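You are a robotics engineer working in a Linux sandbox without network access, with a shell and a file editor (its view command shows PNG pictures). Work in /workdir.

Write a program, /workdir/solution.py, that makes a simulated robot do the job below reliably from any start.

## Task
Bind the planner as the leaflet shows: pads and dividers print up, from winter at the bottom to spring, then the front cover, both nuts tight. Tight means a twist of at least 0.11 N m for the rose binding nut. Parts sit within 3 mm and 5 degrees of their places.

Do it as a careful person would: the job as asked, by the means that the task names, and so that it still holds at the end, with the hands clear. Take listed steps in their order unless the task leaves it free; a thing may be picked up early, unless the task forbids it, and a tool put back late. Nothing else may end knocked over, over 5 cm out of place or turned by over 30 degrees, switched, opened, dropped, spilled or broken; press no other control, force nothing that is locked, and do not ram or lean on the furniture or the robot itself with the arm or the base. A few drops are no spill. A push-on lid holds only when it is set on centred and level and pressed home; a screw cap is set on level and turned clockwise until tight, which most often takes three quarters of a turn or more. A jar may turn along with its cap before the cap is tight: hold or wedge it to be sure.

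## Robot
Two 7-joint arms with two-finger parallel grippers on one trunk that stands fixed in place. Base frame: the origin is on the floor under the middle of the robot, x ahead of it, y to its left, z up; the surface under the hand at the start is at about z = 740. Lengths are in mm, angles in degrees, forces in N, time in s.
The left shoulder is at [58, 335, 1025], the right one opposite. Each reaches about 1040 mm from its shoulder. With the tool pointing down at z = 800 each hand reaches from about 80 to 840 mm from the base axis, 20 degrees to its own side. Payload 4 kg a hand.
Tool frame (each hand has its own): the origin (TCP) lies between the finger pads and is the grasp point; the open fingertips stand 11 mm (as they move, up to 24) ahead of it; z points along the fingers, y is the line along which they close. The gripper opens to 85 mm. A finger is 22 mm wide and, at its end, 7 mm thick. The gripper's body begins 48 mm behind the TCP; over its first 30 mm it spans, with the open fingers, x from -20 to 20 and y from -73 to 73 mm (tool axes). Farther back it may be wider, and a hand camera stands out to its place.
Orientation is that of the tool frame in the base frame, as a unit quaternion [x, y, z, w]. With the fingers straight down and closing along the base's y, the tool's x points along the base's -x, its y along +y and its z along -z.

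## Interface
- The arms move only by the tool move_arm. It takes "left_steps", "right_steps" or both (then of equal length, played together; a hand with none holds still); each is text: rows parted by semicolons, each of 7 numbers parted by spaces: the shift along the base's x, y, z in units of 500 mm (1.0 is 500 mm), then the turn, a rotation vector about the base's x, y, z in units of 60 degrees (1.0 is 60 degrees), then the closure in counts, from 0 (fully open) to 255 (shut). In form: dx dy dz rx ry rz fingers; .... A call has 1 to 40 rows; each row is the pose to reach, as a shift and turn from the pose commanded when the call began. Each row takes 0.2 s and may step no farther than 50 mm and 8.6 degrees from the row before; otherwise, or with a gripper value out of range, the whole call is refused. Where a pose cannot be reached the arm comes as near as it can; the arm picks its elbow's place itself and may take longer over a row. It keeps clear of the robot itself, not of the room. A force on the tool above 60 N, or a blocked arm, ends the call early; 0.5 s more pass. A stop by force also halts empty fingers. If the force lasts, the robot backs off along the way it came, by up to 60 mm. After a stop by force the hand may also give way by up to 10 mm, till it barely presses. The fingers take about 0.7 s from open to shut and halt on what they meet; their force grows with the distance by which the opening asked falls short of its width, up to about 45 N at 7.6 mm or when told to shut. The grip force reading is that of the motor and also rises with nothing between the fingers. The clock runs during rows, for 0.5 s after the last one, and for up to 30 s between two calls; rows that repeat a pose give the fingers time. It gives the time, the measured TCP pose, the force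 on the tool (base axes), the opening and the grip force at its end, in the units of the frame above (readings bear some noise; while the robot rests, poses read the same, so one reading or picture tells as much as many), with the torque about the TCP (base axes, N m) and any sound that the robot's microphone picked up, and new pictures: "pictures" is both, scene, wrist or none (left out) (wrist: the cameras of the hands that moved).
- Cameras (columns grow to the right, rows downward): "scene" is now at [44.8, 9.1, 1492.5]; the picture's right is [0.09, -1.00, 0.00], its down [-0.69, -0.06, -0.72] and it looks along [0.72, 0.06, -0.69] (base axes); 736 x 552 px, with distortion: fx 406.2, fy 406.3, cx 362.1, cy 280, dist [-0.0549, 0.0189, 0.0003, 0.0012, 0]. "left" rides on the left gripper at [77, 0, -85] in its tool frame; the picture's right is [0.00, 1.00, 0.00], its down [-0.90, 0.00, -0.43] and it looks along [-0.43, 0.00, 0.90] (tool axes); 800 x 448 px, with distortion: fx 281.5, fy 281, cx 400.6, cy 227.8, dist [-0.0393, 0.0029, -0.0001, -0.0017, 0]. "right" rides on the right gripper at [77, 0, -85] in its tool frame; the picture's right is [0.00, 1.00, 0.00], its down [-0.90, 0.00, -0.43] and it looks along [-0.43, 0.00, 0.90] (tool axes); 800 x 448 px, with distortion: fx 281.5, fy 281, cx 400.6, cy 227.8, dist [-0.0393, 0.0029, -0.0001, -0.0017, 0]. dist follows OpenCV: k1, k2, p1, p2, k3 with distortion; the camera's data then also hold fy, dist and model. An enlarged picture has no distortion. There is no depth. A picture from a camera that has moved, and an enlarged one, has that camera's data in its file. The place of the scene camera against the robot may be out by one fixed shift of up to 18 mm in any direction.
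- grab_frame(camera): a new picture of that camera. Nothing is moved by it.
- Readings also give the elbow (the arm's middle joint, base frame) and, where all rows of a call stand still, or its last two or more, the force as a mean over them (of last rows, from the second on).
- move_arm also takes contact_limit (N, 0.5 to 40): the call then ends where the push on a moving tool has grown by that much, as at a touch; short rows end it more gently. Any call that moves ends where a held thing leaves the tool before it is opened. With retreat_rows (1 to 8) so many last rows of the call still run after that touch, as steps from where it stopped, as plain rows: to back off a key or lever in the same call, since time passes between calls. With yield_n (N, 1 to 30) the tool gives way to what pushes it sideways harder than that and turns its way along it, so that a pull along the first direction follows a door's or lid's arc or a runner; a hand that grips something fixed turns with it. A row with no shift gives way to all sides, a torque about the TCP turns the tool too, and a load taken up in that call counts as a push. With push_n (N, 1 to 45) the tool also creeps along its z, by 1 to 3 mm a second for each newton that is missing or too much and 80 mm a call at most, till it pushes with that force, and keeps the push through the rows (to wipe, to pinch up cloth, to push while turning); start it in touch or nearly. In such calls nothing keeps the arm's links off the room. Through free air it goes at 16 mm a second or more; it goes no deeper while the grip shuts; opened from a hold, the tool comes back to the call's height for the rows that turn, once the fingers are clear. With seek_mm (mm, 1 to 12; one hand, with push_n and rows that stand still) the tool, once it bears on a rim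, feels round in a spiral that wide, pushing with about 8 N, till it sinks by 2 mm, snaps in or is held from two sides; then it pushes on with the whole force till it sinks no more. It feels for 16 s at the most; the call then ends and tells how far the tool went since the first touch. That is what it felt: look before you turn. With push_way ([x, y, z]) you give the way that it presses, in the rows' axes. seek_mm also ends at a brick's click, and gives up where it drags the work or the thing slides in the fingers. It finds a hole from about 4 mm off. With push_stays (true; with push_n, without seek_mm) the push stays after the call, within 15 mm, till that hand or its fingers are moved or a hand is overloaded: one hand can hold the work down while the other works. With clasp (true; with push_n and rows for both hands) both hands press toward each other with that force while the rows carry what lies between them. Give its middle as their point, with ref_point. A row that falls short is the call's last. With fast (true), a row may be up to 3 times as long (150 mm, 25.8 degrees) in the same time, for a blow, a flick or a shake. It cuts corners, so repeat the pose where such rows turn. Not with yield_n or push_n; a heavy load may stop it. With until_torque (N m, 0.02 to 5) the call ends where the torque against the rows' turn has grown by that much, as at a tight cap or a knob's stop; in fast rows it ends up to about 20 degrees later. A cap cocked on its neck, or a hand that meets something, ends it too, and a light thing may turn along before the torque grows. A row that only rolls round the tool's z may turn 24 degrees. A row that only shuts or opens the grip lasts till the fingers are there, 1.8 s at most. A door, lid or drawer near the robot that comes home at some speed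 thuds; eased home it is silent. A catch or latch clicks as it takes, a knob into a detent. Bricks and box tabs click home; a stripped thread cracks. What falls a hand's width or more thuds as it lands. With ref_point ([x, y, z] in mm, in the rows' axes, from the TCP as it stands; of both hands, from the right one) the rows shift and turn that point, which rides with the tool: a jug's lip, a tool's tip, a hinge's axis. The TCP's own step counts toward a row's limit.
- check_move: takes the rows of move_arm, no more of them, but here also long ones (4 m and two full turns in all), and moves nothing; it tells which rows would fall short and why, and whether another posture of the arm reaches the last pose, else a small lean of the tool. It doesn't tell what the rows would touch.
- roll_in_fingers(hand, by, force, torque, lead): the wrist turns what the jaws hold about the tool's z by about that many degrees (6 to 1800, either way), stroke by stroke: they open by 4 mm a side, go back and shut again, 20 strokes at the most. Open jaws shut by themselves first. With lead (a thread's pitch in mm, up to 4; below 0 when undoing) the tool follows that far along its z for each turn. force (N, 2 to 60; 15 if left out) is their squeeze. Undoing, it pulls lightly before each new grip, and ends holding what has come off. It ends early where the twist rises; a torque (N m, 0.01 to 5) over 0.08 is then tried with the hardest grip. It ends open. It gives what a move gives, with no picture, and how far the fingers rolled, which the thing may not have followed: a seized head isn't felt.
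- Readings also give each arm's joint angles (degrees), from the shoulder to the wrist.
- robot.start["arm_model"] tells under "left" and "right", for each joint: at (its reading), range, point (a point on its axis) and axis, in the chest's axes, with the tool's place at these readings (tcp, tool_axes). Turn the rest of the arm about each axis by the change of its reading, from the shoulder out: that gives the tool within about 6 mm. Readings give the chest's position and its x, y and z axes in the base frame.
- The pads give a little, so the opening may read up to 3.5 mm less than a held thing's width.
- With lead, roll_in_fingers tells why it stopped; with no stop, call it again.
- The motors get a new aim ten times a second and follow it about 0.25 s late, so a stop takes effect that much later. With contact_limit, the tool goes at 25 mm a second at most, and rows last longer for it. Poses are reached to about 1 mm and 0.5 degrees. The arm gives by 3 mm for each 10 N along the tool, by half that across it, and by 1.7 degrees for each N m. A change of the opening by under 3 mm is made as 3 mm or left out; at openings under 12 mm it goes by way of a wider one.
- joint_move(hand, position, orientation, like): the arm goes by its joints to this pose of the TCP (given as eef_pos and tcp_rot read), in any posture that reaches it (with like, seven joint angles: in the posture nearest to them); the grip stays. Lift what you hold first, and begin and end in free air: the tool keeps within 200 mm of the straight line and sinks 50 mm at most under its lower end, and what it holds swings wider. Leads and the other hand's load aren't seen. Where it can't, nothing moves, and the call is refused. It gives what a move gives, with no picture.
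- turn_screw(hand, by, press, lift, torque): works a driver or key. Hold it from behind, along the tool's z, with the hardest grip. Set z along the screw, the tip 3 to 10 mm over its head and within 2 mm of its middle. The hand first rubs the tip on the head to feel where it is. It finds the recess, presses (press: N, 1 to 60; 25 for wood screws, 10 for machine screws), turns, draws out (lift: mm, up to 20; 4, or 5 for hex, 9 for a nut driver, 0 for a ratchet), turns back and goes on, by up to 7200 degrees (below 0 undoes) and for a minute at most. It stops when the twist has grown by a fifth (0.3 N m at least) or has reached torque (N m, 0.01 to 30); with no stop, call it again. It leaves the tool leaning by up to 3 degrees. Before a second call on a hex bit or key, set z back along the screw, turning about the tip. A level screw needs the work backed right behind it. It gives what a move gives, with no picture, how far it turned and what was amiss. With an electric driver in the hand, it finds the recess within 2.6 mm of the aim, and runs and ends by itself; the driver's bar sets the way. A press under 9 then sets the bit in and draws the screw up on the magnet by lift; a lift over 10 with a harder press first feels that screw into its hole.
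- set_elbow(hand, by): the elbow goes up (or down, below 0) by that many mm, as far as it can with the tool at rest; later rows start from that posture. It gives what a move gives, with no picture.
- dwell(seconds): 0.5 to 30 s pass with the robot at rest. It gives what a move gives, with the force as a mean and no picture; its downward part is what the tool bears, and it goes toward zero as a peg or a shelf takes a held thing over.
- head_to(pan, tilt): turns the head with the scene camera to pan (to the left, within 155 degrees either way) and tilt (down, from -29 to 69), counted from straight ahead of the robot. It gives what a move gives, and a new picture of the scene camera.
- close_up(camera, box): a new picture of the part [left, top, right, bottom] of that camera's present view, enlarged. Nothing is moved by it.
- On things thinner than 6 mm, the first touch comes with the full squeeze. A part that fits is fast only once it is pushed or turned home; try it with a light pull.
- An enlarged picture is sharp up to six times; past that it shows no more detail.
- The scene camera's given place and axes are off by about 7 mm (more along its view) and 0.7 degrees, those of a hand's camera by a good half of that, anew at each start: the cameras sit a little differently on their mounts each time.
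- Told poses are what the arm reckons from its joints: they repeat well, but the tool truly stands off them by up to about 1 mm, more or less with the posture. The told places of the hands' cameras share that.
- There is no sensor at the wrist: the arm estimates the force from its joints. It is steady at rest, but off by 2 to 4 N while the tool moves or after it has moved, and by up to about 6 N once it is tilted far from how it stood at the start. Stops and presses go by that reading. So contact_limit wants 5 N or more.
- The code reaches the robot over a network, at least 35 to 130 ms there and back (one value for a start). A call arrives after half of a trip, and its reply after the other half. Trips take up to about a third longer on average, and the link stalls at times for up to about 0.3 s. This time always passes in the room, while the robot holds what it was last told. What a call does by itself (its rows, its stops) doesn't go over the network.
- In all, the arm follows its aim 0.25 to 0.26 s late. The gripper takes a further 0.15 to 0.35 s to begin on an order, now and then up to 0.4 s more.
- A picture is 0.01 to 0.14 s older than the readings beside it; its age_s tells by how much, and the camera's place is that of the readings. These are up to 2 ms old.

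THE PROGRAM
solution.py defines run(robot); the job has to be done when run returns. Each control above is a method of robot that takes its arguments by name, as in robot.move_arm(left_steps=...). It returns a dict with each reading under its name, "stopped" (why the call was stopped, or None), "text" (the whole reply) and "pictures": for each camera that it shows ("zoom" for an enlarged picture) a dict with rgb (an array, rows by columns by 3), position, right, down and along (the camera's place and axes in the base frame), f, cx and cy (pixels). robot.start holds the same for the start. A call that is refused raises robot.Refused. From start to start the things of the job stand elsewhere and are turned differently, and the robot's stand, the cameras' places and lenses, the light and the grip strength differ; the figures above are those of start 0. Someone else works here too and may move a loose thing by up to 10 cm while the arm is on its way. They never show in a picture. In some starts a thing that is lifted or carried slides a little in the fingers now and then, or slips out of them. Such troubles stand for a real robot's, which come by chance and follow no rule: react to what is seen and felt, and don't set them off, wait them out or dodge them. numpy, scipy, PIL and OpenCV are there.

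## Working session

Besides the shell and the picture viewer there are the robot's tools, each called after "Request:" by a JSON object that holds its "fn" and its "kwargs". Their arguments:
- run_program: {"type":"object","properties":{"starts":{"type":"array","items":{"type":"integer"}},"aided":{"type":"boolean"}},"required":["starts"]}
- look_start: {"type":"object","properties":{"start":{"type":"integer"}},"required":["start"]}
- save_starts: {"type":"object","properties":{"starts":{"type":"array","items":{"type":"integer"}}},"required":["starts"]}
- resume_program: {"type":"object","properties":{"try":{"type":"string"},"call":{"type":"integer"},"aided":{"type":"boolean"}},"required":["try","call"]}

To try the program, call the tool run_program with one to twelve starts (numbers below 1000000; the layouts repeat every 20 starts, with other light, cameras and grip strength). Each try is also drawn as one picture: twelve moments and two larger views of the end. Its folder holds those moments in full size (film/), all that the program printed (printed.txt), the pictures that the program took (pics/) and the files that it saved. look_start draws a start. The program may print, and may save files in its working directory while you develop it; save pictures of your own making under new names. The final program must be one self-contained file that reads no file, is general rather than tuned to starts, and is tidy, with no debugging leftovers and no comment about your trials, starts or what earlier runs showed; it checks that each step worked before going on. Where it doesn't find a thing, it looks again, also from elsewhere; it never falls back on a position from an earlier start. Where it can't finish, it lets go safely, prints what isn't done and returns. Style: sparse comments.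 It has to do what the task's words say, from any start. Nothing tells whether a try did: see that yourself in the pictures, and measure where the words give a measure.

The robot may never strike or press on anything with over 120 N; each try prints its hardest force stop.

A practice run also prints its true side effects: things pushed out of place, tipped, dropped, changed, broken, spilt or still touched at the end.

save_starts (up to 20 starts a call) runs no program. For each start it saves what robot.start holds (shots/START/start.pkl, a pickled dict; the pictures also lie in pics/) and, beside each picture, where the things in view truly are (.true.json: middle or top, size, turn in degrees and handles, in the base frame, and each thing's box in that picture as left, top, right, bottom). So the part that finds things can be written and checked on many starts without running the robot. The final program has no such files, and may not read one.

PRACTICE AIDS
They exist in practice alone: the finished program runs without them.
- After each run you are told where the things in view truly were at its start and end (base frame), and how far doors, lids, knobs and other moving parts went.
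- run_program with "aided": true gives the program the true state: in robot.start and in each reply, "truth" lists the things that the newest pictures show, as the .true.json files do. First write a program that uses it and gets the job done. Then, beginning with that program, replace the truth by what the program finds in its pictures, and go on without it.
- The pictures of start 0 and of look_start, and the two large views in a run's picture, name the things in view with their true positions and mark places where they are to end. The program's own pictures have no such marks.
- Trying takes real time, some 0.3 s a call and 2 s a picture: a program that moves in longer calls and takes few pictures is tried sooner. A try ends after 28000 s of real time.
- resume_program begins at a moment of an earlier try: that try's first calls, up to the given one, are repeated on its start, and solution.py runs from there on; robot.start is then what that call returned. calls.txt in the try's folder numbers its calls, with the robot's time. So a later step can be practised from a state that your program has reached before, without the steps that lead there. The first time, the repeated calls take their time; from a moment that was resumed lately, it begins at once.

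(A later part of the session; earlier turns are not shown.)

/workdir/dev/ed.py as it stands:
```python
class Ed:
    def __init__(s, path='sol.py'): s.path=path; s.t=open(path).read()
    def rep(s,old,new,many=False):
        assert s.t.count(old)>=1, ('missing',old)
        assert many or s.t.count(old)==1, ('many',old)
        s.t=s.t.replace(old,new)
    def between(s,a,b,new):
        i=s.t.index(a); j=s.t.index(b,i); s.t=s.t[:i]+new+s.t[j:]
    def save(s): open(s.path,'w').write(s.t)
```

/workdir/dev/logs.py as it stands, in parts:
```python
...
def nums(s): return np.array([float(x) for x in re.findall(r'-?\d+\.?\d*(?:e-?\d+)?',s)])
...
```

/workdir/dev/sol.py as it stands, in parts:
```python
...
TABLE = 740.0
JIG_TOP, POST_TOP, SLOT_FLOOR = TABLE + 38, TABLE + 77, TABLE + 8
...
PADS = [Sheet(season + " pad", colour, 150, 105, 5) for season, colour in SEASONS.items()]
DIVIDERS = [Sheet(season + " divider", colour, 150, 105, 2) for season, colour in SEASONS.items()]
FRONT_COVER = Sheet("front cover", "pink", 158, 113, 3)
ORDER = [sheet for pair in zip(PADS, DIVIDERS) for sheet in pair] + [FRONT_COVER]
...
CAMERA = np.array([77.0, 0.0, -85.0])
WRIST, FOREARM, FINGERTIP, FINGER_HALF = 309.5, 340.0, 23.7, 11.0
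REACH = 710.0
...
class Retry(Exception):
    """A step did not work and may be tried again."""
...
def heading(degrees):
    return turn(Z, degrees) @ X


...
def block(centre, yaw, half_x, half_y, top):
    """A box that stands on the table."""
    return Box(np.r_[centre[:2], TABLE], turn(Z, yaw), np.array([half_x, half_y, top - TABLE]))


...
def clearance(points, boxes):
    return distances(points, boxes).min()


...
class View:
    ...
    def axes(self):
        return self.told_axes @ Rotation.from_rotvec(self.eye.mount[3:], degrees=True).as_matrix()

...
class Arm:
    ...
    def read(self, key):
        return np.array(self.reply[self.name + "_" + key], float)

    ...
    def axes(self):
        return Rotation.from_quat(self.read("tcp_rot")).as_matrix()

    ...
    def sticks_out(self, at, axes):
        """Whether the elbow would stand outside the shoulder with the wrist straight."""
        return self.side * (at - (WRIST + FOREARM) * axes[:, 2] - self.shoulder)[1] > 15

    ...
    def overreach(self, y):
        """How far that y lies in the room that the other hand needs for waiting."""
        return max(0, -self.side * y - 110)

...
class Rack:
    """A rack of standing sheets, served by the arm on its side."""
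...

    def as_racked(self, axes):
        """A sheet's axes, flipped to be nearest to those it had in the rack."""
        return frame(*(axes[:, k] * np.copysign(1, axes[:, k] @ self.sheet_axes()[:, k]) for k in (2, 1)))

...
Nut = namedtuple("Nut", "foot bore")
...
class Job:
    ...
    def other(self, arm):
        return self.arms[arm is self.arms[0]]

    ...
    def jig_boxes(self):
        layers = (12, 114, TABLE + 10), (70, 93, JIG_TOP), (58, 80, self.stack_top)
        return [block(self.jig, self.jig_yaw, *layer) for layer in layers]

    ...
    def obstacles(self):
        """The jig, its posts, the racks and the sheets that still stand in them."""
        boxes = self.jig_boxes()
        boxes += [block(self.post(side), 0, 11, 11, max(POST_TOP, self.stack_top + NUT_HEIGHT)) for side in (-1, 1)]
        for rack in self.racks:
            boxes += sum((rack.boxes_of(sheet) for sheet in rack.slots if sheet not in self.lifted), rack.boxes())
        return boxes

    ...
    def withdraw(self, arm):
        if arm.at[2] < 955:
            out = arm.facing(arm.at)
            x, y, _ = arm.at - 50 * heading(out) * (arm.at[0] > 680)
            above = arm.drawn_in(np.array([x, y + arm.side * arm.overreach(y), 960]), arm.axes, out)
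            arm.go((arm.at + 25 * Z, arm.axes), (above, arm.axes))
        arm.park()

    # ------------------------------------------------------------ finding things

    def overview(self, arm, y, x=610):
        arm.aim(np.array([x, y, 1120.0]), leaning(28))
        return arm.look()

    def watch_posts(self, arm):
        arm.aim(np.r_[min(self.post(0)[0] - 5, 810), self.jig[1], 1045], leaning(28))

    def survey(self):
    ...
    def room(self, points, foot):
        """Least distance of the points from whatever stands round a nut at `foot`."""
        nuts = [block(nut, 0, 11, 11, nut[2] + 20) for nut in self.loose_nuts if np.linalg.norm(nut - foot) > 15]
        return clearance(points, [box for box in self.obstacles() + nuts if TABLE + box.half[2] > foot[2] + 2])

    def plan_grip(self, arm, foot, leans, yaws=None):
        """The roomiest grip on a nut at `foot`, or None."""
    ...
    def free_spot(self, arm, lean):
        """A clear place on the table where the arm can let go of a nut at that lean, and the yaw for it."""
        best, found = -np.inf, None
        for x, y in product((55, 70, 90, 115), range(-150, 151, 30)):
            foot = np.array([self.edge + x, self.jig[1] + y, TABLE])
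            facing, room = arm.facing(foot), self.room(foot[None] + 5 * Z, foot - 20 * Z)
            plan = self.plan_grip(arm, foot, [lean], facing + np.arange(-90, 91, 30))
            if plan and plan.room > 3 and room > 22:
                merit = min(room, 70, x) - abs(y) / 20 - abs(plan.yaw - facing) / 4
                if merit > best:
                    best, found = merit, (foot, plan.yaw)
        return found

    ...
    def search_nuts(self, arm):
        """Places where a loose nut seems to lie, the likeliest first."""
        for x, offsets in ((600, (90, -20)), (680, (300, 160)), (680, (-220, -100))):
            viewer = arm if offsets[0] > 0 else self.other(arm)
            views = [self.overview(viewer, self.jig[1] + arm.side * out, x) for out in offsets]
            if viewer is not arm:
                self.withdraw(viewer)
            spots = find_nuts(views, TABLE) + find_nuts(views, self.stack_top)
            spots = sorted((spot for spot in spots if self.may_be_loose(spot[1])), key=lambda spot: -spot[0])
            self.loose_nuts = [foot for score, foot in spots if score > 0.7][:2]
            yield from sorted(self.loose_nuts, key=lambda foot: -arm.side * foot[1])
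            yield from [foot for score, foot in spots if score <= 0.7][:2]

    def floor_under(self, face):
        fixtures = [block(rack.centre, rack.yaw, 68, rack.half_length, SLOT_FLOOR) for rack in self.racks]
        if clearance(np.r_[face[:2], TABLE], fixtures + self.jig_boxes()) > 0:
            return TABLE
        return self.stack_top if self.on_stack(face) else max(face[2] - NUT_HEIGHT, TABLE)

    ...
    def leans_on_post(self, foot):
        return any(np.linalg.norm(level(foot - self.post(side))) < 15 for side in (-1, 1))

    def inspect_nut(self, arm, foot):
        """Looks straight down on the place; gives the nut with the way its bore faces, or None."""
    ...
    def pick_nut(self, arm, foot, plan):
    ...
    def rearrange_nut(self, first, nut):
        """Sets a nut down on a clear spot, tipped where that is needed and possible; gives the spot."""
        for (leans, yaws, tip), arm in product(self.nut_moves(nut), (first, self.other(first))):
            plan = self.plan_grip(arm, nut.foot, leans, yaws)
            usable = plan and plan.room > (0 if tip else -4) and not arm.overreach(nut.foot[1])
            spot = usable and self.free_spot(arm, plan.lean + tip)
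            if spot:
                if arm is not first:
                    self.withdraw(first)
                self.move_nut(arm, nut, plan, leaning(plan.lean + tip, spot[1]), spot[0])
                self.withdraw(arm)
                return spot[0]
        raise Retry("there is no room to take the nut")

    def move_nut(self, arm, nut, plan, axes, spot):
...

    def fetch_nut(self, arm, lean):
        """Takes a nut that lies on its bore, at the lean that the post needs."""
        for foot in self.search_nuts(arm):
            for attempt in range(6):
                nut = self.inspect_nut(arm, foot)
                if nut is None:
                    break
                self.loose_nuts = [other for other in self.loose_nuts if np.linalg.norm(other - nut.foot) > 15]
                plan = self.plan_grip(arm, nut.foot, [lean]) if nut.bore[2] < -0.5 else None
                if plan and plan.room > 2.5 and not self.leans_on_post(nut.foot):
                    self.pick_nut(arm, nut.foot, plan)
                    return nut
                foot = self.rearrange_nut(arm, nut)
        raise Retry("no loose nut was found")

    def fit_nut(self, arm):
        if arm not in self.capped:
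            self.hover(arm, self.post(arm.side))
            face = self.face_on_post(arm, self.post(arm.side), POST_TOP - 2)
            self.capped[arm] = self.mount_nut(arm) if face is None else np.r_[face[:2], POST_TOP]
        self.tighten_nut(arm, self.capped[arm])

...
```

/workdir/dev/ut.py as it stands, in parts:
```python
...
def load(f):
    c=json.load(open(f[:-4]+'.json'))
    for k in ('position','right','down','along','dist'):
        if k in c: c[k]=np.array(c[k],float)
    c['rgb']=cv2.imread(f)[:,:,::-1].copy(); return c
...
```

```bash
cd /workdir/dev; python3 - <<'E'
from ed import Ed
e=Ed()
e.rep('309.5, 340.0,','309.5, 314.0,')
e.rep('''* axes[:, 2] - self.shoulder)[1] > 15''','''* axes[:, 2] - self.shoulder)[1] > 0''')
e.rep('''    def as_racked(self, axes):''','''    def base(self):
        return block(self.centre, self.yaw, 68, self.half_length, SLOT_FLOOR)

    def as_racked(self, axes):''')
e.rep('''        fixtures = [block(rack.centre, rack.yaw, 68, rack.half_length, SLOT_FLOOR) for rack in self.racks]
        if clearance(np.r_[face[:2], TABLE], fixtures + self.jig_boxes()) > 0:
''','''        if clearance(np.r_[face[:2], TABLE], [rack.base() for rack in self.racks] + self.jig_boxes()) > 0:
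''')
e.rep('''        return clearance(points, [box for box in self.obstacles() + nuts if TABLE + box.half[2] > foot[2] + 2])
''','''        boxes = self.obstacles() + nuts + [rack.base() for rack in self.racks]
        return clearance(points, [box for box in boxes if TABLE + box.half[2] > foot[2] + 2])
''')
e.rep('''        for x, y in product((55, 70, 90, 115), range(-150, 151, 30)):
            foot = np.array([self.edge + x, self.jig[1] + y, TABLE])
''','''        for x, y in product((55, 70, 90, 115), range(-100, 101, 25)):
            foot = np.array([self.edge + x, y, TABLE])
''')
e.rep('''min(room, 70, x) - abs(y) / 20''','''min(room, 70, x) - abs(y - self.jig[1] / 2) / 20''')
e.rep('''    # ------------------------------------------------------------ finding things
''','''    def make_way(self, arm):
        if not self.other(arm).parked:
            self.withdraw(self.other(arm))

    # ------------------------------------------------------------ finding things
''')
e.rep('''            views = [self.overview(viewer, self.jig[1] + arm.side * out, x) for out in offsets]
            if viewer is not arm:
                self.withdraw(viewer)
''','''            self.make_way(viewer)
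            views = [self.overview(viewer, self.jig[1] + arm.side * out, x) for out in offsets]
''')
e.rep('''                if arm is not first:
                    self.withdraw(first)
                self.move_nut(''','''                self.make_way(arm)
                self.move_nut(''')
e.between('''    def fetch_nut(self, arm, lean):''','''    def fit_nut(self, arm):''','''    def fetch_nut(self, arm, lean):
        """Takes a nut that lies on its bore, at the lean that the post needs."""
        for foot in self.search_nuts(arm):
            for attempt in range(8):
                viewer = self.other(arm) if arm.overreach(foot[1]) else arm
                self.make_way(viewer)
                nut = self.inspect_nut(viewer, foot)
                if nut is None:
                    break
                self.loose_nuts = [other for other in self.loose_nuts if np.linalg.norm(other - nut.foot) > 15]
                ready = viewer is arm and nut.bore[2] < -0.5 and not self.leans_on_post(nut.foot)
                plan = ready and self.plan_grip(arm, nut.foot, [lean])
                if plan and plan.room > 2.5:
                    self.pick_nut(arm, nut.foot, plan)
                    return nut
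                foot = self.rearrange_nut(viewer, nut)
        raise Retry("no loose nut was found")

''')
e.rep('''and not arm.overreach(nut.foot[1])
''','''and arm.overreach(nut.foot[1]) < 20
''')
e.save()
E
cat > t21.py <<'E'
# offline coverage: for random nut poses, is there a first move?
import sol, logs, numpy as np, pickle, glob, time
from sol import *
from collections import Counter
class R: start=pickle.load(open('../shots/12/start.pkl','rb')); Refused=KeyError
rng=np.random.default_rng(1); C=Counter(); bad=[]; t0=time.time(); n=0
for run in sorted(glob.glob('../runs/031_*')):
    L=open(run+'/printed.txt').read().splitlines()
    job=Job(R); cal=logs.nums([l for l in L if '= calibrate' in l][0]); job.jig=cal[:3]; job.edge=logs.nums([l for l in L if '= find_table_edge' in l][0])[0]
    job.bound=list(ORDER); job.lifted=dict.fromkeys(ORDER,1)
    for s,sheets in zip([logs.nums(l)[1:5] for l in L if '= find_slots' in l][:2],(DIVIDERS+[FRONT_COVER],PADS)):
        job.racks.append(Rack(job.arms[int(s[1]<job.jig[1])],dict.fromkeys(sheets,0),s[:3],s[3]))
    job.make_way=job.withdraw=lambda a:None
    got=[]; job.move_nut=lambda arm,nut,plan,axes,spot: got.append((plan.lean,round(np.degrees(np.arcsin(axes[2,0])))))
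    import functools; job.free_spot=functools.lru_cache(None)(job.free_spot)
    for k in range(60):
        foot=np.array([rng.uniform(job.edge+15,job.jig[0]+40),job.jig[1]+rng.normal(0,130),TABLE])
        if clearance(foot+Z,job.obstacles())<9: continue
        foot[2]=job.floor_under(foot+20*Z)
        kind=['up','down','edge'][k%3]; bore={'up':Z,'down':-Z,'edge':heading(rng.uniform(0,360))}[kind]; n+=1
        try: job.rearrange_nut(job.arms[int(foot[1]<0)],Nut(foot,bore)); C[kind,got[-1] if got[-1][0]!=got[-1][1] else 'plain']+=1
        except Retry: C[kind,'none']+=1; bad.append((kind,(foot-job.jig)[:2].round().tolist(),round(clearance(foot+Z,job.obstacles()))))
print(sorted(C.items(),key=str)); print(bad[:30]); print((time.time()-t0)/n)
E
python3 t21.py
```

```text
[(('down', 'none'), 3), (('down', 'plain'), 153), (('edge', 'none'), 7), (('edge', 'plain'), 44), (('edge', (0, 55)), 80), (('edge', (50, -5)), 22), (('up', 'none'), 7), (('up', 'plain'), 23), (('up', (-12, 60)), 6), (('up', (58, -16)), 112)]
[('edge', [7.0, -162.0], 29), ('up', [-10.0, 158.0], 17), ('up', [21.0, -319.0], 21), ('edge', [-24.0, 103.0], 10), ('up', [-51.0, -315.0], 12), ('edge', [-43.0, -204.0], 22), ('down', [33.0, 116.0], 21), ('up', [34.0, 115.0], 22), ('down', [-66.0, 148.0], 10), ('up', [-66.0, 214.0], 14), ('edge', [35.0, -108.0], 15), ('up', [-49.0, 168.0], 12), ('down', [-62.0, 162.0], 9), ('edge', [27.0, -128.0], 21), ('edge', [18.0, 123.0], 10), ('up', [-25.0, 180.0], 9), ('edge', [-13.0, 177.0], 18)]
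0.33491648573844124
```

```bash
cd /workdir; ls dev runs | head -120; wc -l dev/sol.py; sed -n 1,420p dev/sol.py
```

```text
dev:
base.py
brief.sh
c20.pkl
data.py
dbg.py
e1.py
e10.py
e11.py
e12.py
e13.py
e14.py
e15.py
e2.py
e3.py
e4.py
e5.py
e6.py
e7.py
e8.py
e9.py
ed.py
faces.pkl
kin.py
lay.py
layouts.pkl
logs.py
mkresume.py
mont.py
p1.py
p2.py
p3.py
p4.py
p5.py
pic.py
sol.py
sol_v1.py
sol_v2.py
sol_v3.py
sol_v4.py
sol_v5.py
sol_v6.py
sol_v7.py
t1.py
t10.py
t11.py
t12.py
t13.py
t14.py
t15.py
t16.py
t17.py
t18.py
t19.py
t2.py
t20.py
t21.py
t3.py
t4.py
t5.py
t6.py
t7.py
t8.py
t9.py
ut.py
vis.py
vis2.py
vis3.py

runs:
002_start0
003_start2
004_start4
005_start2
006_start2
007_start2
008_start0
008_start1
008_start3
008_start5
009_start3
010_start1
010_start3
011_start3
012_start0
012_start1
012_start5
013_start12
014_start11
014_start16
014_start18
014_start9
015_start12
016_start11
017_start18
018_start11
018_start18
019_start0
019_start13
019_start19
019_start2
019_start6
019_start7
020_start10
020_start14
020_start15
020_start17
020_start4
020_start8
021_start14
022_start14
023_start20
023_start21
023_start22
023_start23
023_start24
023_start25
023_start26
023_start27
023_start28
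1736 dev/sol.py
"""Binds the season planner: nine sheets onto the two posts, then both nuts."""
from collections import namedtuple
from contextlib import suppress
from itertools import permutations, product

import cv2
import numpy as np
from scipy.optimize import least_squares, linear_sum_assignment
from scipy.spatial.distance import cdist
from scipy.spatial.transform import Rotation

X, Y, Z = np.eye(3)

# Sizes in mm, heights in the base frame.
TABLE = 740.0
JIG_TOP, POST_TOP, SLOT_FLOOR = TABLE + 38, TABLE + 77, TABLE + 8
BACK_COVER = np.array([113.0, 158.0])
POST_AHEAD, POST_GAP, HOLE, TAB, SLOT_PITCH = 41.5, 80.0, 3.9, 14.0, 40.0
NUT_RADIUS, NUT_FACE, NUT_HEIGHT, THREAD_PITCH = 11.5, 10.52, 12.0, 1.0

Sheet = namedtuple("Sheet", "name colour length depth thick")
SEASONS = {"winter": "blue", "autumn": "orange", "summer": "yellow", "spring": "green"}
PADS = [Sheet(season + " pad", colour, 150, 105, 5) for season, colour in SEASONS.items()]
DIVIDERS = [Sheet(season + " divider", colour, 150, 105, 2) for season, colour in SEASONS.items()]
FRONT_COVER = Sheet("front cover", "pink", 158, 113, 3)
ORDER = [sheet for pair in zip(PADS, DIVIDERS) for sheet in pair] + [FRONT_COVER]

# Colour: hue, its full and its last tolerance, least and full chroma.
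COLOURS = {
    "orange": (24, 8, 16, 0.1, 0.45), "yellow": (56, 16, 26, 0.1, 0.4), "green": (130, 25, 55, 0.04, 0.2),
    "blue": (218, 15, 40, 0.12, 0.36), "pink": (338, 15, 35, 0.1, 0.35), "gold": (41, 10, 20, 0.15, 0.4),
    "rose": (17, 10, 20, 0.03, 0.14),
}
TABLE_TINT = np.array([0.83, 1.0, 1.2])

# The hand, in tool axes.
CAMERA = np.array([77.0, 0.0, -85.0])
WRIST, FOREARM, FINGERTIP, FINGER_HALF = 309.5, 314.0, 23.7, 11.0
REACH = 710.0
SHUT, AJAR, LOOSE = 0.0, 26.0, 34.0
ELBOW_UP = [7, 45, 0, 70, 0, 70, -7]


class Retry(Exception):
    """A step did not work and may be tried again."""


class Stuck(Exception):
    """The job cannot be finished."""


# ---------------------------------------------------------------- geometry

def unit(v):
    return np.asarray(v, float) / np.linalg.norm(v)


def turn(axis, degrees):
    return Rotation.from_rotvec(unit(axis) * degrees, degrees=True).as_matrix()


def turn_between(start, end):
    return Rotation.from_matrix(end @ start.T).as_rotvec(degrees=True)


def heading(degrees):
    return turn(Z, degrees) @ X


def bearing(v):
    return np.degrees(np.arctan2(v[1], v[0]))


def level(v):
    return v * (1, 1, 0)


def frame(z, y):
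    return np.column_stack([np.cross(y, z), y, z])


def leaning(lean, yaw=0.0):
    """Tool pointing down, tipped forward by `lean`, with its camera on the far side."""
    return turn(Z, yaw) @ turn(Y, -lean) @ frame(-Z, -Y)


def twist(axes):
    """Bearing of the hand's camera once the tool is swung straight down."""
    return bearing(Rotation.align_vectors([-Z], [axes[:, 2]])[0].apply(axes[:, 0]))


def wrapped(degrees):
    return (degrees + 180) % 360 - 180


Box = namedtuple("Box", "centre axes half")


def block(centre, yaw, half_x, half_y, top):
    """A box that stands on the table."""
    return Box(np.r_[centre[:2], TABLE], turn(Z, yaw), np.array([half_x, half_y, top - TABLE]))


def distances(points, boxes):
    """How far each point is from the nearest box; below zero inside."""
    least = np.full(points.shape[:-1], np.inf)
    for box in boxes:
        gaps = np.abs((points - box.centre) @ box.axes) - box.half
        least = np.minimum(least, np.linalg.norm(np.maximum(gaps, 0), axis=-1) + np.minimum(gaps.max(-1), 0))
    return least


def clearance(points, boxes):
    return distances(points, boxes).min()


def plane(origin, a, b, half_a, half_b, step):
    """Grid of points, rows along a and columns along b."""
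    rows, cols = (np.arange(-round(h / step), round(h / step) + 1) * step for h in (half_a, half_b))
    return origin + rows[:, None, None] * a + cols[None, :, None] * b


def outline(sheet, grow=0.0, count=8):
    """Points round the sheet in its own frame (x along the long edges), and their outward normals."""
    half = np.array([sheet.length, sheet.depth, 0]) / 2
    steps = (np.arange(count) + 0.5) / count * 2 - 1
    spots = [(sign * side + share * along, sign * side)
             for side, along in ((X, Y), (Y, X)) for sign in (-1, 1) for share in steps]
    points, normals = np.array(spots).transpose(1, 0, 2)
    return points * (half + grow), normals


def ramp(values, low, high):
    return np.clip((values - low) / (high - low), 0, 1)


def peak(score):
    return np.unravel_index(np.argmax(score), score.shape)


def disc(radius, step, inner=-1.0):
    span = np.arange(-np.ceil(radius / step), np.ceil(radius / step) + 1) * step
    r = np.hypot(span[:, None], span)
    mask = ((r <= radius) & (r >= inner)).astype(np.float32)
    return mask / mask.sum()


# ---------------------------------------------------------------- pictures

class Eye:
    """Corrections for one camera: its mount (shift and turn in camera axes) and its colour gains."""

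    def __init__(self):
        self.mount, self.gain = np.zeros(6), np.ones(3, np.float32)

    def balance(self, view):
        grid = plane(np.array([700, 0, TABLE]), X, Y, 160, 450, 4)
        seen = view.sample(cv2.GaussianBlur(view.raw, (0, 0), 2), grid)[view.sees(grid)]
        seen = seen[(seen.min(1) > 0.12) & (seen.max(1) < 0.95)]
        tints = np.log(seen / seen[:, 1:2] / TABLE_TINT)[:, ::2]
        counts, reds, blues = np.histogram2d(*tints.T, 60, [[-0.6, 0.6]] * 2)
        row, col = peak(cv2.GaussianBlur(counts, (0, 0), 1.5))
        gain = np.exp(-np.array([reds[row] + 0.01, 0, blues[col] + 0.01]))
        self.gain = (gain / gain.mean()).astype(np.float32)


class View:
    """A picture with its camera."""

    def __init__(self, picture, eye):
        self.eye = eye
        self.raw = np.asarray(picture["rgb"], np.float32) / 255
        self.size = np.array(self.raw.shape[1::-1])
        self.told_at = np.array(picture["position"], float)
        axes = np.array([picture[key] for key in ("right", "down", "along")], float).T
        self.told_axes = Rotation.from_matrix(axes).as_matrix()
        self.focal = np.array([picture["f"], picture.get("fy") or picture["f"]], float)
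        self.centre = np.array([picture["cx"], picture["cy"]], float)
        self.dist = np.zeros(5) if picture.get("dist") is None else np.array(picture["dist"], float)

    @property
    def at(self):
        return self.told_at + self.told_axes @ self.eye.mount[:3]

    @property
    def axes(self):
        return self.told_axes @ Rotation.from_rotvec(self.eye.mount[3:], degrees=True).as_matrix()

    def rgb(self, blur=0.7):
        return cv2.GaussianBlur(self.raw * self.eye.gain, (0, 0), blur)

    def project(self, points):
        d = (np.asarray(points, float) - self.at) @ self.axes
        x, y = (np.clip(d[..., i] / np.maximum(d[..., 2], 1), -2, 2) for i in (0, 1))
        k1, k2, p1, p2, k3 = self.dist
        r = x * x + y * y
        g = 1 + r * (k1 + r * (k2 + r * k3))
        bent = [x * g + 2 * p1 * x * y + p2 * (r + 2 * x * x), y * g + p1 * (r + 2 * y * y) + 2 * p2 * x * y]
        return self.centre + self.focal * np.stack(bent, -1)

    def sees(self, points, margin=2):
        uv = self.project(points)
        return np.all((uv > margin) & (uv < self.size - 1 - margin), axis=-1)

    def sample(self, image, points):
        """The image at a rows x columns array of points."""
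        uv = self.project(points).astype(np.float32)
        return cv2.remap(image, uv[..., 0], uv[..., 1], cv2.INTER_LINEAR)

    def likeness(self, colour):
        hue, saturation, value = cv2.split(cv2.cvtColor(self.rgb(), cv2.COLOR_RGB2HSV))
        middle, near, far, least, full = COLOURS[colour]
        like = ramp(np.abs(wrapped(hue - middle)), far, near) * ramp(saturation * value, least, full)
        return like.astype(np.float32)

    def paleness(self):
        """How much lighter than the table round it each pixel is, unless it is strongly coloured."""
        rgb = self.rgb() + 1e-3
        table = ramp(np.abs(np.log(rgb / rgb[..., 1:2] / TABLE_TINT)).max(2), 0.15, 0.08) + 1e-3
        light, weight = (cv2.blur(layer, (241, 241)) for layer in (table * rgb[..., 1], table))
        return ramp(rgb[..., 1] * weight / light, 1.04, 1.18) * ramp(np.ptp(rgb, axis=2), 0.5, 0.35)

    def rescaled(self, points, factor):
        """The points moved along their lines of sight."""
        return self.at + (points - self.at) * factor


def find_jig(views):
    """Middle and yaw of the pink back cover, or None."""
    grid = plane(np.array([720, 0, JIG_TOP]), X, Y, 300, 450, 2)
    best, found = 0.7, None
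    for view in views:
        pink = (view.sample(view.likeness("pink"), grid) > 0.5).astype(np.uint8)
        pink = cv2.morphologyEx(pink, cv2.MORPH_OPEN, np.ones((5, 5), np.uint8))
        for contour in cv2.findContours(pink, cv2.RETR_EXTERNAL, cv2.CHAIN_APPROX_NONE)[0]:
            (col, row), size, angle = cv2.minAreaRect(contour)
            size = 2 * np.array(size) + 2
            fit = 4 * cv2.contourArea(contour) / size.prod() - np.abs(np.sort(size) / BACK_COVER - 1).sum()
            if fit > best:
                yaw = -angle + (90 if size[0] < size[1] else 0)
                best, found = fit, (grid[0, 0] + 2 * (row * X + col * Y), (yaw + 90) % 180 - 90)
    return found


def cover_rim(view, centre, yaw):
    """Points on the back cover's outline as the view sees it, and their outward normals."""
    spots = []
    for sign in (-1, 1):
        spots += [(sign * BACK_COVER[0] / 2, s, 0, sign, 0, 0) for s in np.linspace(-58, 58, 16)]
        spots += [(s, sign * BACK_COVER[1] / 2, 0, 0, sign, 0) for s in np.linspace(-36, 36, 12)]
    points, normals = np.array(spots).reshape(-1, 2, 3).transpose(1, 0, 2) @ turn(Z, yaw).T
    facing = np.sum((view.at - centre - points) * normals, 1) > 0
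    return centre + points - FRONT_COVER.thick * facing[:, None] * Z, normals


def mark_rim(view, centre, yaw, reach):
    """Where the picture shows that outline: which points, their pixels, and mm per pixel across it."""
    rgb = view.rgb(0.5)
    pink = np.minimum(rgb[..., 0], rgb[..., 2] + 0.1) - rgb[..., 1]
    points, normals = cover_rim(view, centre, yaw)
    offsets = np.linspace(-reach, reach, 81)
    rays = points[:, None] + offsets[None, :, None] * normals[:, None]
    profiles = view.sample(pink, rays)
    slopes = cv2.GaussianBlur(np.gradient(profiles, axis=1), (0, 1), 2.5)
    used = (profiles[:, :6].mean(1) > 0.08) & (profiles[:, -6:].mean(1) < 0.03) & view.sees(rays).all(1)
    points = (points + offsets[np.argmin(slopes, 1), None] * normals)[used]
    along = view.project(points + np.cross(Z, normals[used])) - view.project(points)
    return used, view.project(points), along[:, ::-1] * (1, -1) / np.sum(along ** 2, 1, keepdims=True)


def calibrate(views, eyes, centre, yaw):
    """Fits the jig's pose and the cameras' mounts to the back cover's outline; also gives the misfit."""
    prior = state = np.r_[centre, yaw, 0, np.zeros(6 * len(eyes))]
    spread = np.r_[50, 50, 1, 20, 0.5, np.tile([3, 3, 5, 0.4, 0.4, 0.4], len(eyes))]

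    def misfit(values, marks):
        for eye, mount in zip(eyes, values[5:].reshape(-1, 6)):
            eye.mount = mount.copy()
        parts = []
        for view, (used, pixels, across) in zip(views, marks):
            points, normals = cover_rim(view, values[:3], values[3])
            parts.append(np.sum((view.project((points + values[4] * normals)[used]) - pixels) * across, 1))
        return np.r_[np.concatenate(parts) / 2, (values - prior) / spread]

    for reach in (18, 6, 3):
        marks = [mark_rim(view, state[:3], state[3], reach) for view in views]
        state = least_squares(misfit, state, args=(marks,), loss="soft_l1", f_scale=0.3).x
        errors = 2 * np.abs(misfit(state, marks)[:-len(state)])
    enough = np.mean([used.mean() for used, _, _ in marks]) > 0.4
    return np.r_[state[:2], JIG_TOP], state[3], np.median(errors) if enough else np.inf


def edge_scores(views, likes, sheet, centre, yaw, reach, step):
    """How well the top edge of the sheet, standing at each place round `centre`, fits the views."""
    along, across = heading(yaw), heading(yaw + 90)
    origin = np.r_[centre[:2], SLOT_FLOOR + sheet.depth]
    half, rim = round(sheet.length / 2 / step), round((sheet.length / 2 + 8) / step)
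    grid = plane(origin, along, across, (round(reach[0] / step) + rim) * step, reach[1], step)
    rows = np.arange(rim, len(grid) - rim)
    gap = max(2.0, 1.5 * step)
    total = 0
    for view, like in zip(views, likes):
        side = np.clip((view.at - grid[0]) @ across / 3, -1, 1)
        inner = view.sample(like, grid - side[:, None] * across * max(0, sheet.thick - gap) / 2)
        low, high = (view.sample(like, grid + s * across * (sheet.thick + gap) / 2) for s in (-1, 1))
        sums = np.cumsum(inner - (low * (1 + side) + high * (1 - side)) / 2, 0)
        total = total + 2 * (sums[rows + half] - sums[rows - half]) - (sums[rows + rim] - sums[rows - rim])
    return (total / (2 * half * len(views))).astype(np.float32), grid[rows]


def find_slots(views, slots, centre, yaws, reach, step=2.0):
    """Best place for a row of slots, given as offset: sheets it may hold. Score, middle, yaw, single scores."""
    sheets = [sheet for sheet in ORDER if any(sheet in options for options in slots.values())]
    likes = {sheet: [view.likeness(sheet.colour) for view in views] for sheet in sheets}
    margin = round(max(map(abs, slots)) / step)
    best = (-np.inf,)
    for yaw in yaws:
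        maps = {}
        for sheet in sheets:
            score, places = edge_scores(views, likes[sheet], sheet, centre, yaw, (reach, reach + margin * step), step)
            maps[sheet] = (score + cv2.dilate(score, np.ones((1, 3), np.uint8))) / 2
        cols = np.arange(margin, places.shape[1] - margin)
        each = {(u, sheet): maps[sheet][:, cols + round(u / step)] for u in slots for sheet in slots[u]}
        total = np.mean([np.max([each[u, sheet] for sheet in slots[u]], 0) for u in slots], 0)
        row, col = peak(total)
        if total[row, col] > best[0]:
            best = total[row, col], places[row, cols[col]], yaw, {key: s[row, col] for key, s in each.items()}
    return best


def find_edge(view, sheet, centre, yaw):
    """One standing sheet near that place: score, middle of its top edge, yaw."""
    likes = [view.likeness(sheet.colour)]
    best = (-np.inf,)
    for trial in yaw + np.arange(-5, 5.1, 0.5):
        score, places = edge_scores([view], likes, sheet, centre, trial, (20, 14), 0.5)
        if score.max() > best[0]:
            best = score.max(), places[peak(score)], trial
    return best


def fit_rim(view, centre, a, b, radii, faintest=(0.3, 0.2)):
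    """Circle where the plain colour at radii[0] ends on the way to radii[-1]: middle, radius, share found.

    An edge counts from the `faintest` shares of the strongest edge on its own spoke and on a typical one.
    """
    angles = np.linspace(0, 2 * np.pi, 48, endpoint=False)
    spokes = np.column_stack([np.cos(angles), np.sin(angles)])
    smooth = view.rgb(1.0)
    for _ in range(2):
        profiles = view.sample(smooth, centre + (spokes @ [a, b])[:, None] * radii[None, :, None])
        slope = np.linalg.norm(np.gradient(profiles, axis=1), axis=2)
        crest = (slope >= np.roll(slope, 1, 1)) & (slope >= np.roll(slope, -1, 1))
        crest &= slope > np.maximum(faintest[0] * slope.max(1, keepdims=True), faintest[1] * np.median(slope.max(1)))
        found = radii[np.argmax(crest, 1)]
        fit = least_squares(lambda c, rim: np.linalg.norm(rim - c[:2], axis=1) - c[2], [0, 0, np.median(found)],
                            args=(spokes * found[:, None],), loss="cauchy", f_scale=0.15)
        centre = centre + fit.x[:2] @ [a, b]
    return centre, fit.x[2], np.mean(np.abs(fit.fun) < 0.3)


def find_holes(view, middle, a, b):
    """The two punched holes near `middle` in the plane of a and b, in the order of b, or None."""
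    step = 0.5
    grid = plane(middle, a, b, 34, 76, step)
    flat = cv2.GaussianBlur(view.sample(view.rgb(), grid), (0, 0), 0.8)
    slope = np.sqrt(sum(np.sum(np.gradient(flat, axis=k) ** 2, 2) for k in (0, 1)))
    slope = np.tanh(slope / (4 * np.median(slope) + 0.02)).astype(np.float32)
    score = cv2.filter2D(slope, -1, disc(HOLE + 0.5, step, HOLE - 0.5)) - cv2.filter2D(slope, -1, disc(8, step, 6))
    score *= view.sees(grid, 20)
    spots = np.argwhere((score == cv2.dilate(score, np.ones((9, 9), np.uint8))) & (score > 0.2))
    best, found = 0.35, None
    for one, two in permutations(spots, 2):
        rows, cols = step * (two - one)
        if cols > 2 * abs(rows) and abs(np.hypot(rows, cols) - POST_GAP) < 4:
            between = np.linspace(one, two, 60)[8:-8].round().astype(int)
            merit = min(score[tuple(one)], score[tuple(two)]) - slope[tuple(between.T)].mean()
            if merit > best:
                best, found = merit, (grid[tuple(one)], grid[tuple(two)])
    if found is None:
        return None
    holes = np.array([fit_rim(view, hole, a, b, np.linspace(6, 2, 41))[0] for hole in found])
    return view.rescaled(holes, POST_GAP / np.linalg.norm(holes[1] - holes[0]))


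def find_tip(view, guess):
    """Middle of a post's gold tip near `guess`, or None."""
    step, below = 0.1, 2.0
    grid = plane(guess - below * Z, X, Y, 9, 9, step)
    gold = view.sample(view.likeness("gold"), grid)
    ring = disc(4.2, step, 3.2)
    span = (np.arange(len(ring)) - len(ring) // 2) * step
    away = unit(level(guess - view.at))
    ring *= span[:, None] * away[0] + span * away[1] > -1.5
    score = cv2.filter2D(gold, -1, disc(2.9, step)) - cv2.filter2D(gold, -1, ring / ring.sum())
    return grid[peak(score)] + below * Z if score.max() > 0.5 else None


def sheet_rise(view, sheet, middle, a, b):
    """How far the sheet's face lies above the plane through its holes' `middle`, told by its width."""
    offsets = np.linspace(-8, 8, 65)
    width = sheet.length + 0.5
    for sign in (-1, 1):
        points = middle + np.linspace(-8, 3, 12)[:, None] * a + sign * sheet.length / 2 * b
        profile = view.sample(view.rgb(), points[:, None] + sign * offsets[None, :, None] * b).mean(0)
        unlike = np.linalg.norm(profile - profile[:8].mean(0), axis=1)
        width += offsets[np.argmax(unlike > max(0.06, 0.35 * unlike[:52].max()))]
    return (view.at[2] - middle[2]) * (1 - sheet.length / width)


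def shows_print(view, middle, a, b):
    face = view.sample(view.rgb(), plane(middle - 38 * a, a, b, 20, 50, 1))
    margin = np.median(view.sample(view.rgb(), plane(middle, a, b, 3, 25, 1)), (0, 1))
    return np.mean(np.linalg.norm(face - margin, axis=2) > 0.22) > 0.08


def find_table_edge(views, jig):
    """The x at which the table ends in front of the jig."""
    grid = plane(np.r_[jig[0] - 240, jig[1], TABLE], X, Y, 110, 160, 1)
    steps = [np.median(np.gradient(view.sample(view.rgb(), grid), axis=0), 1) for view in views]
```

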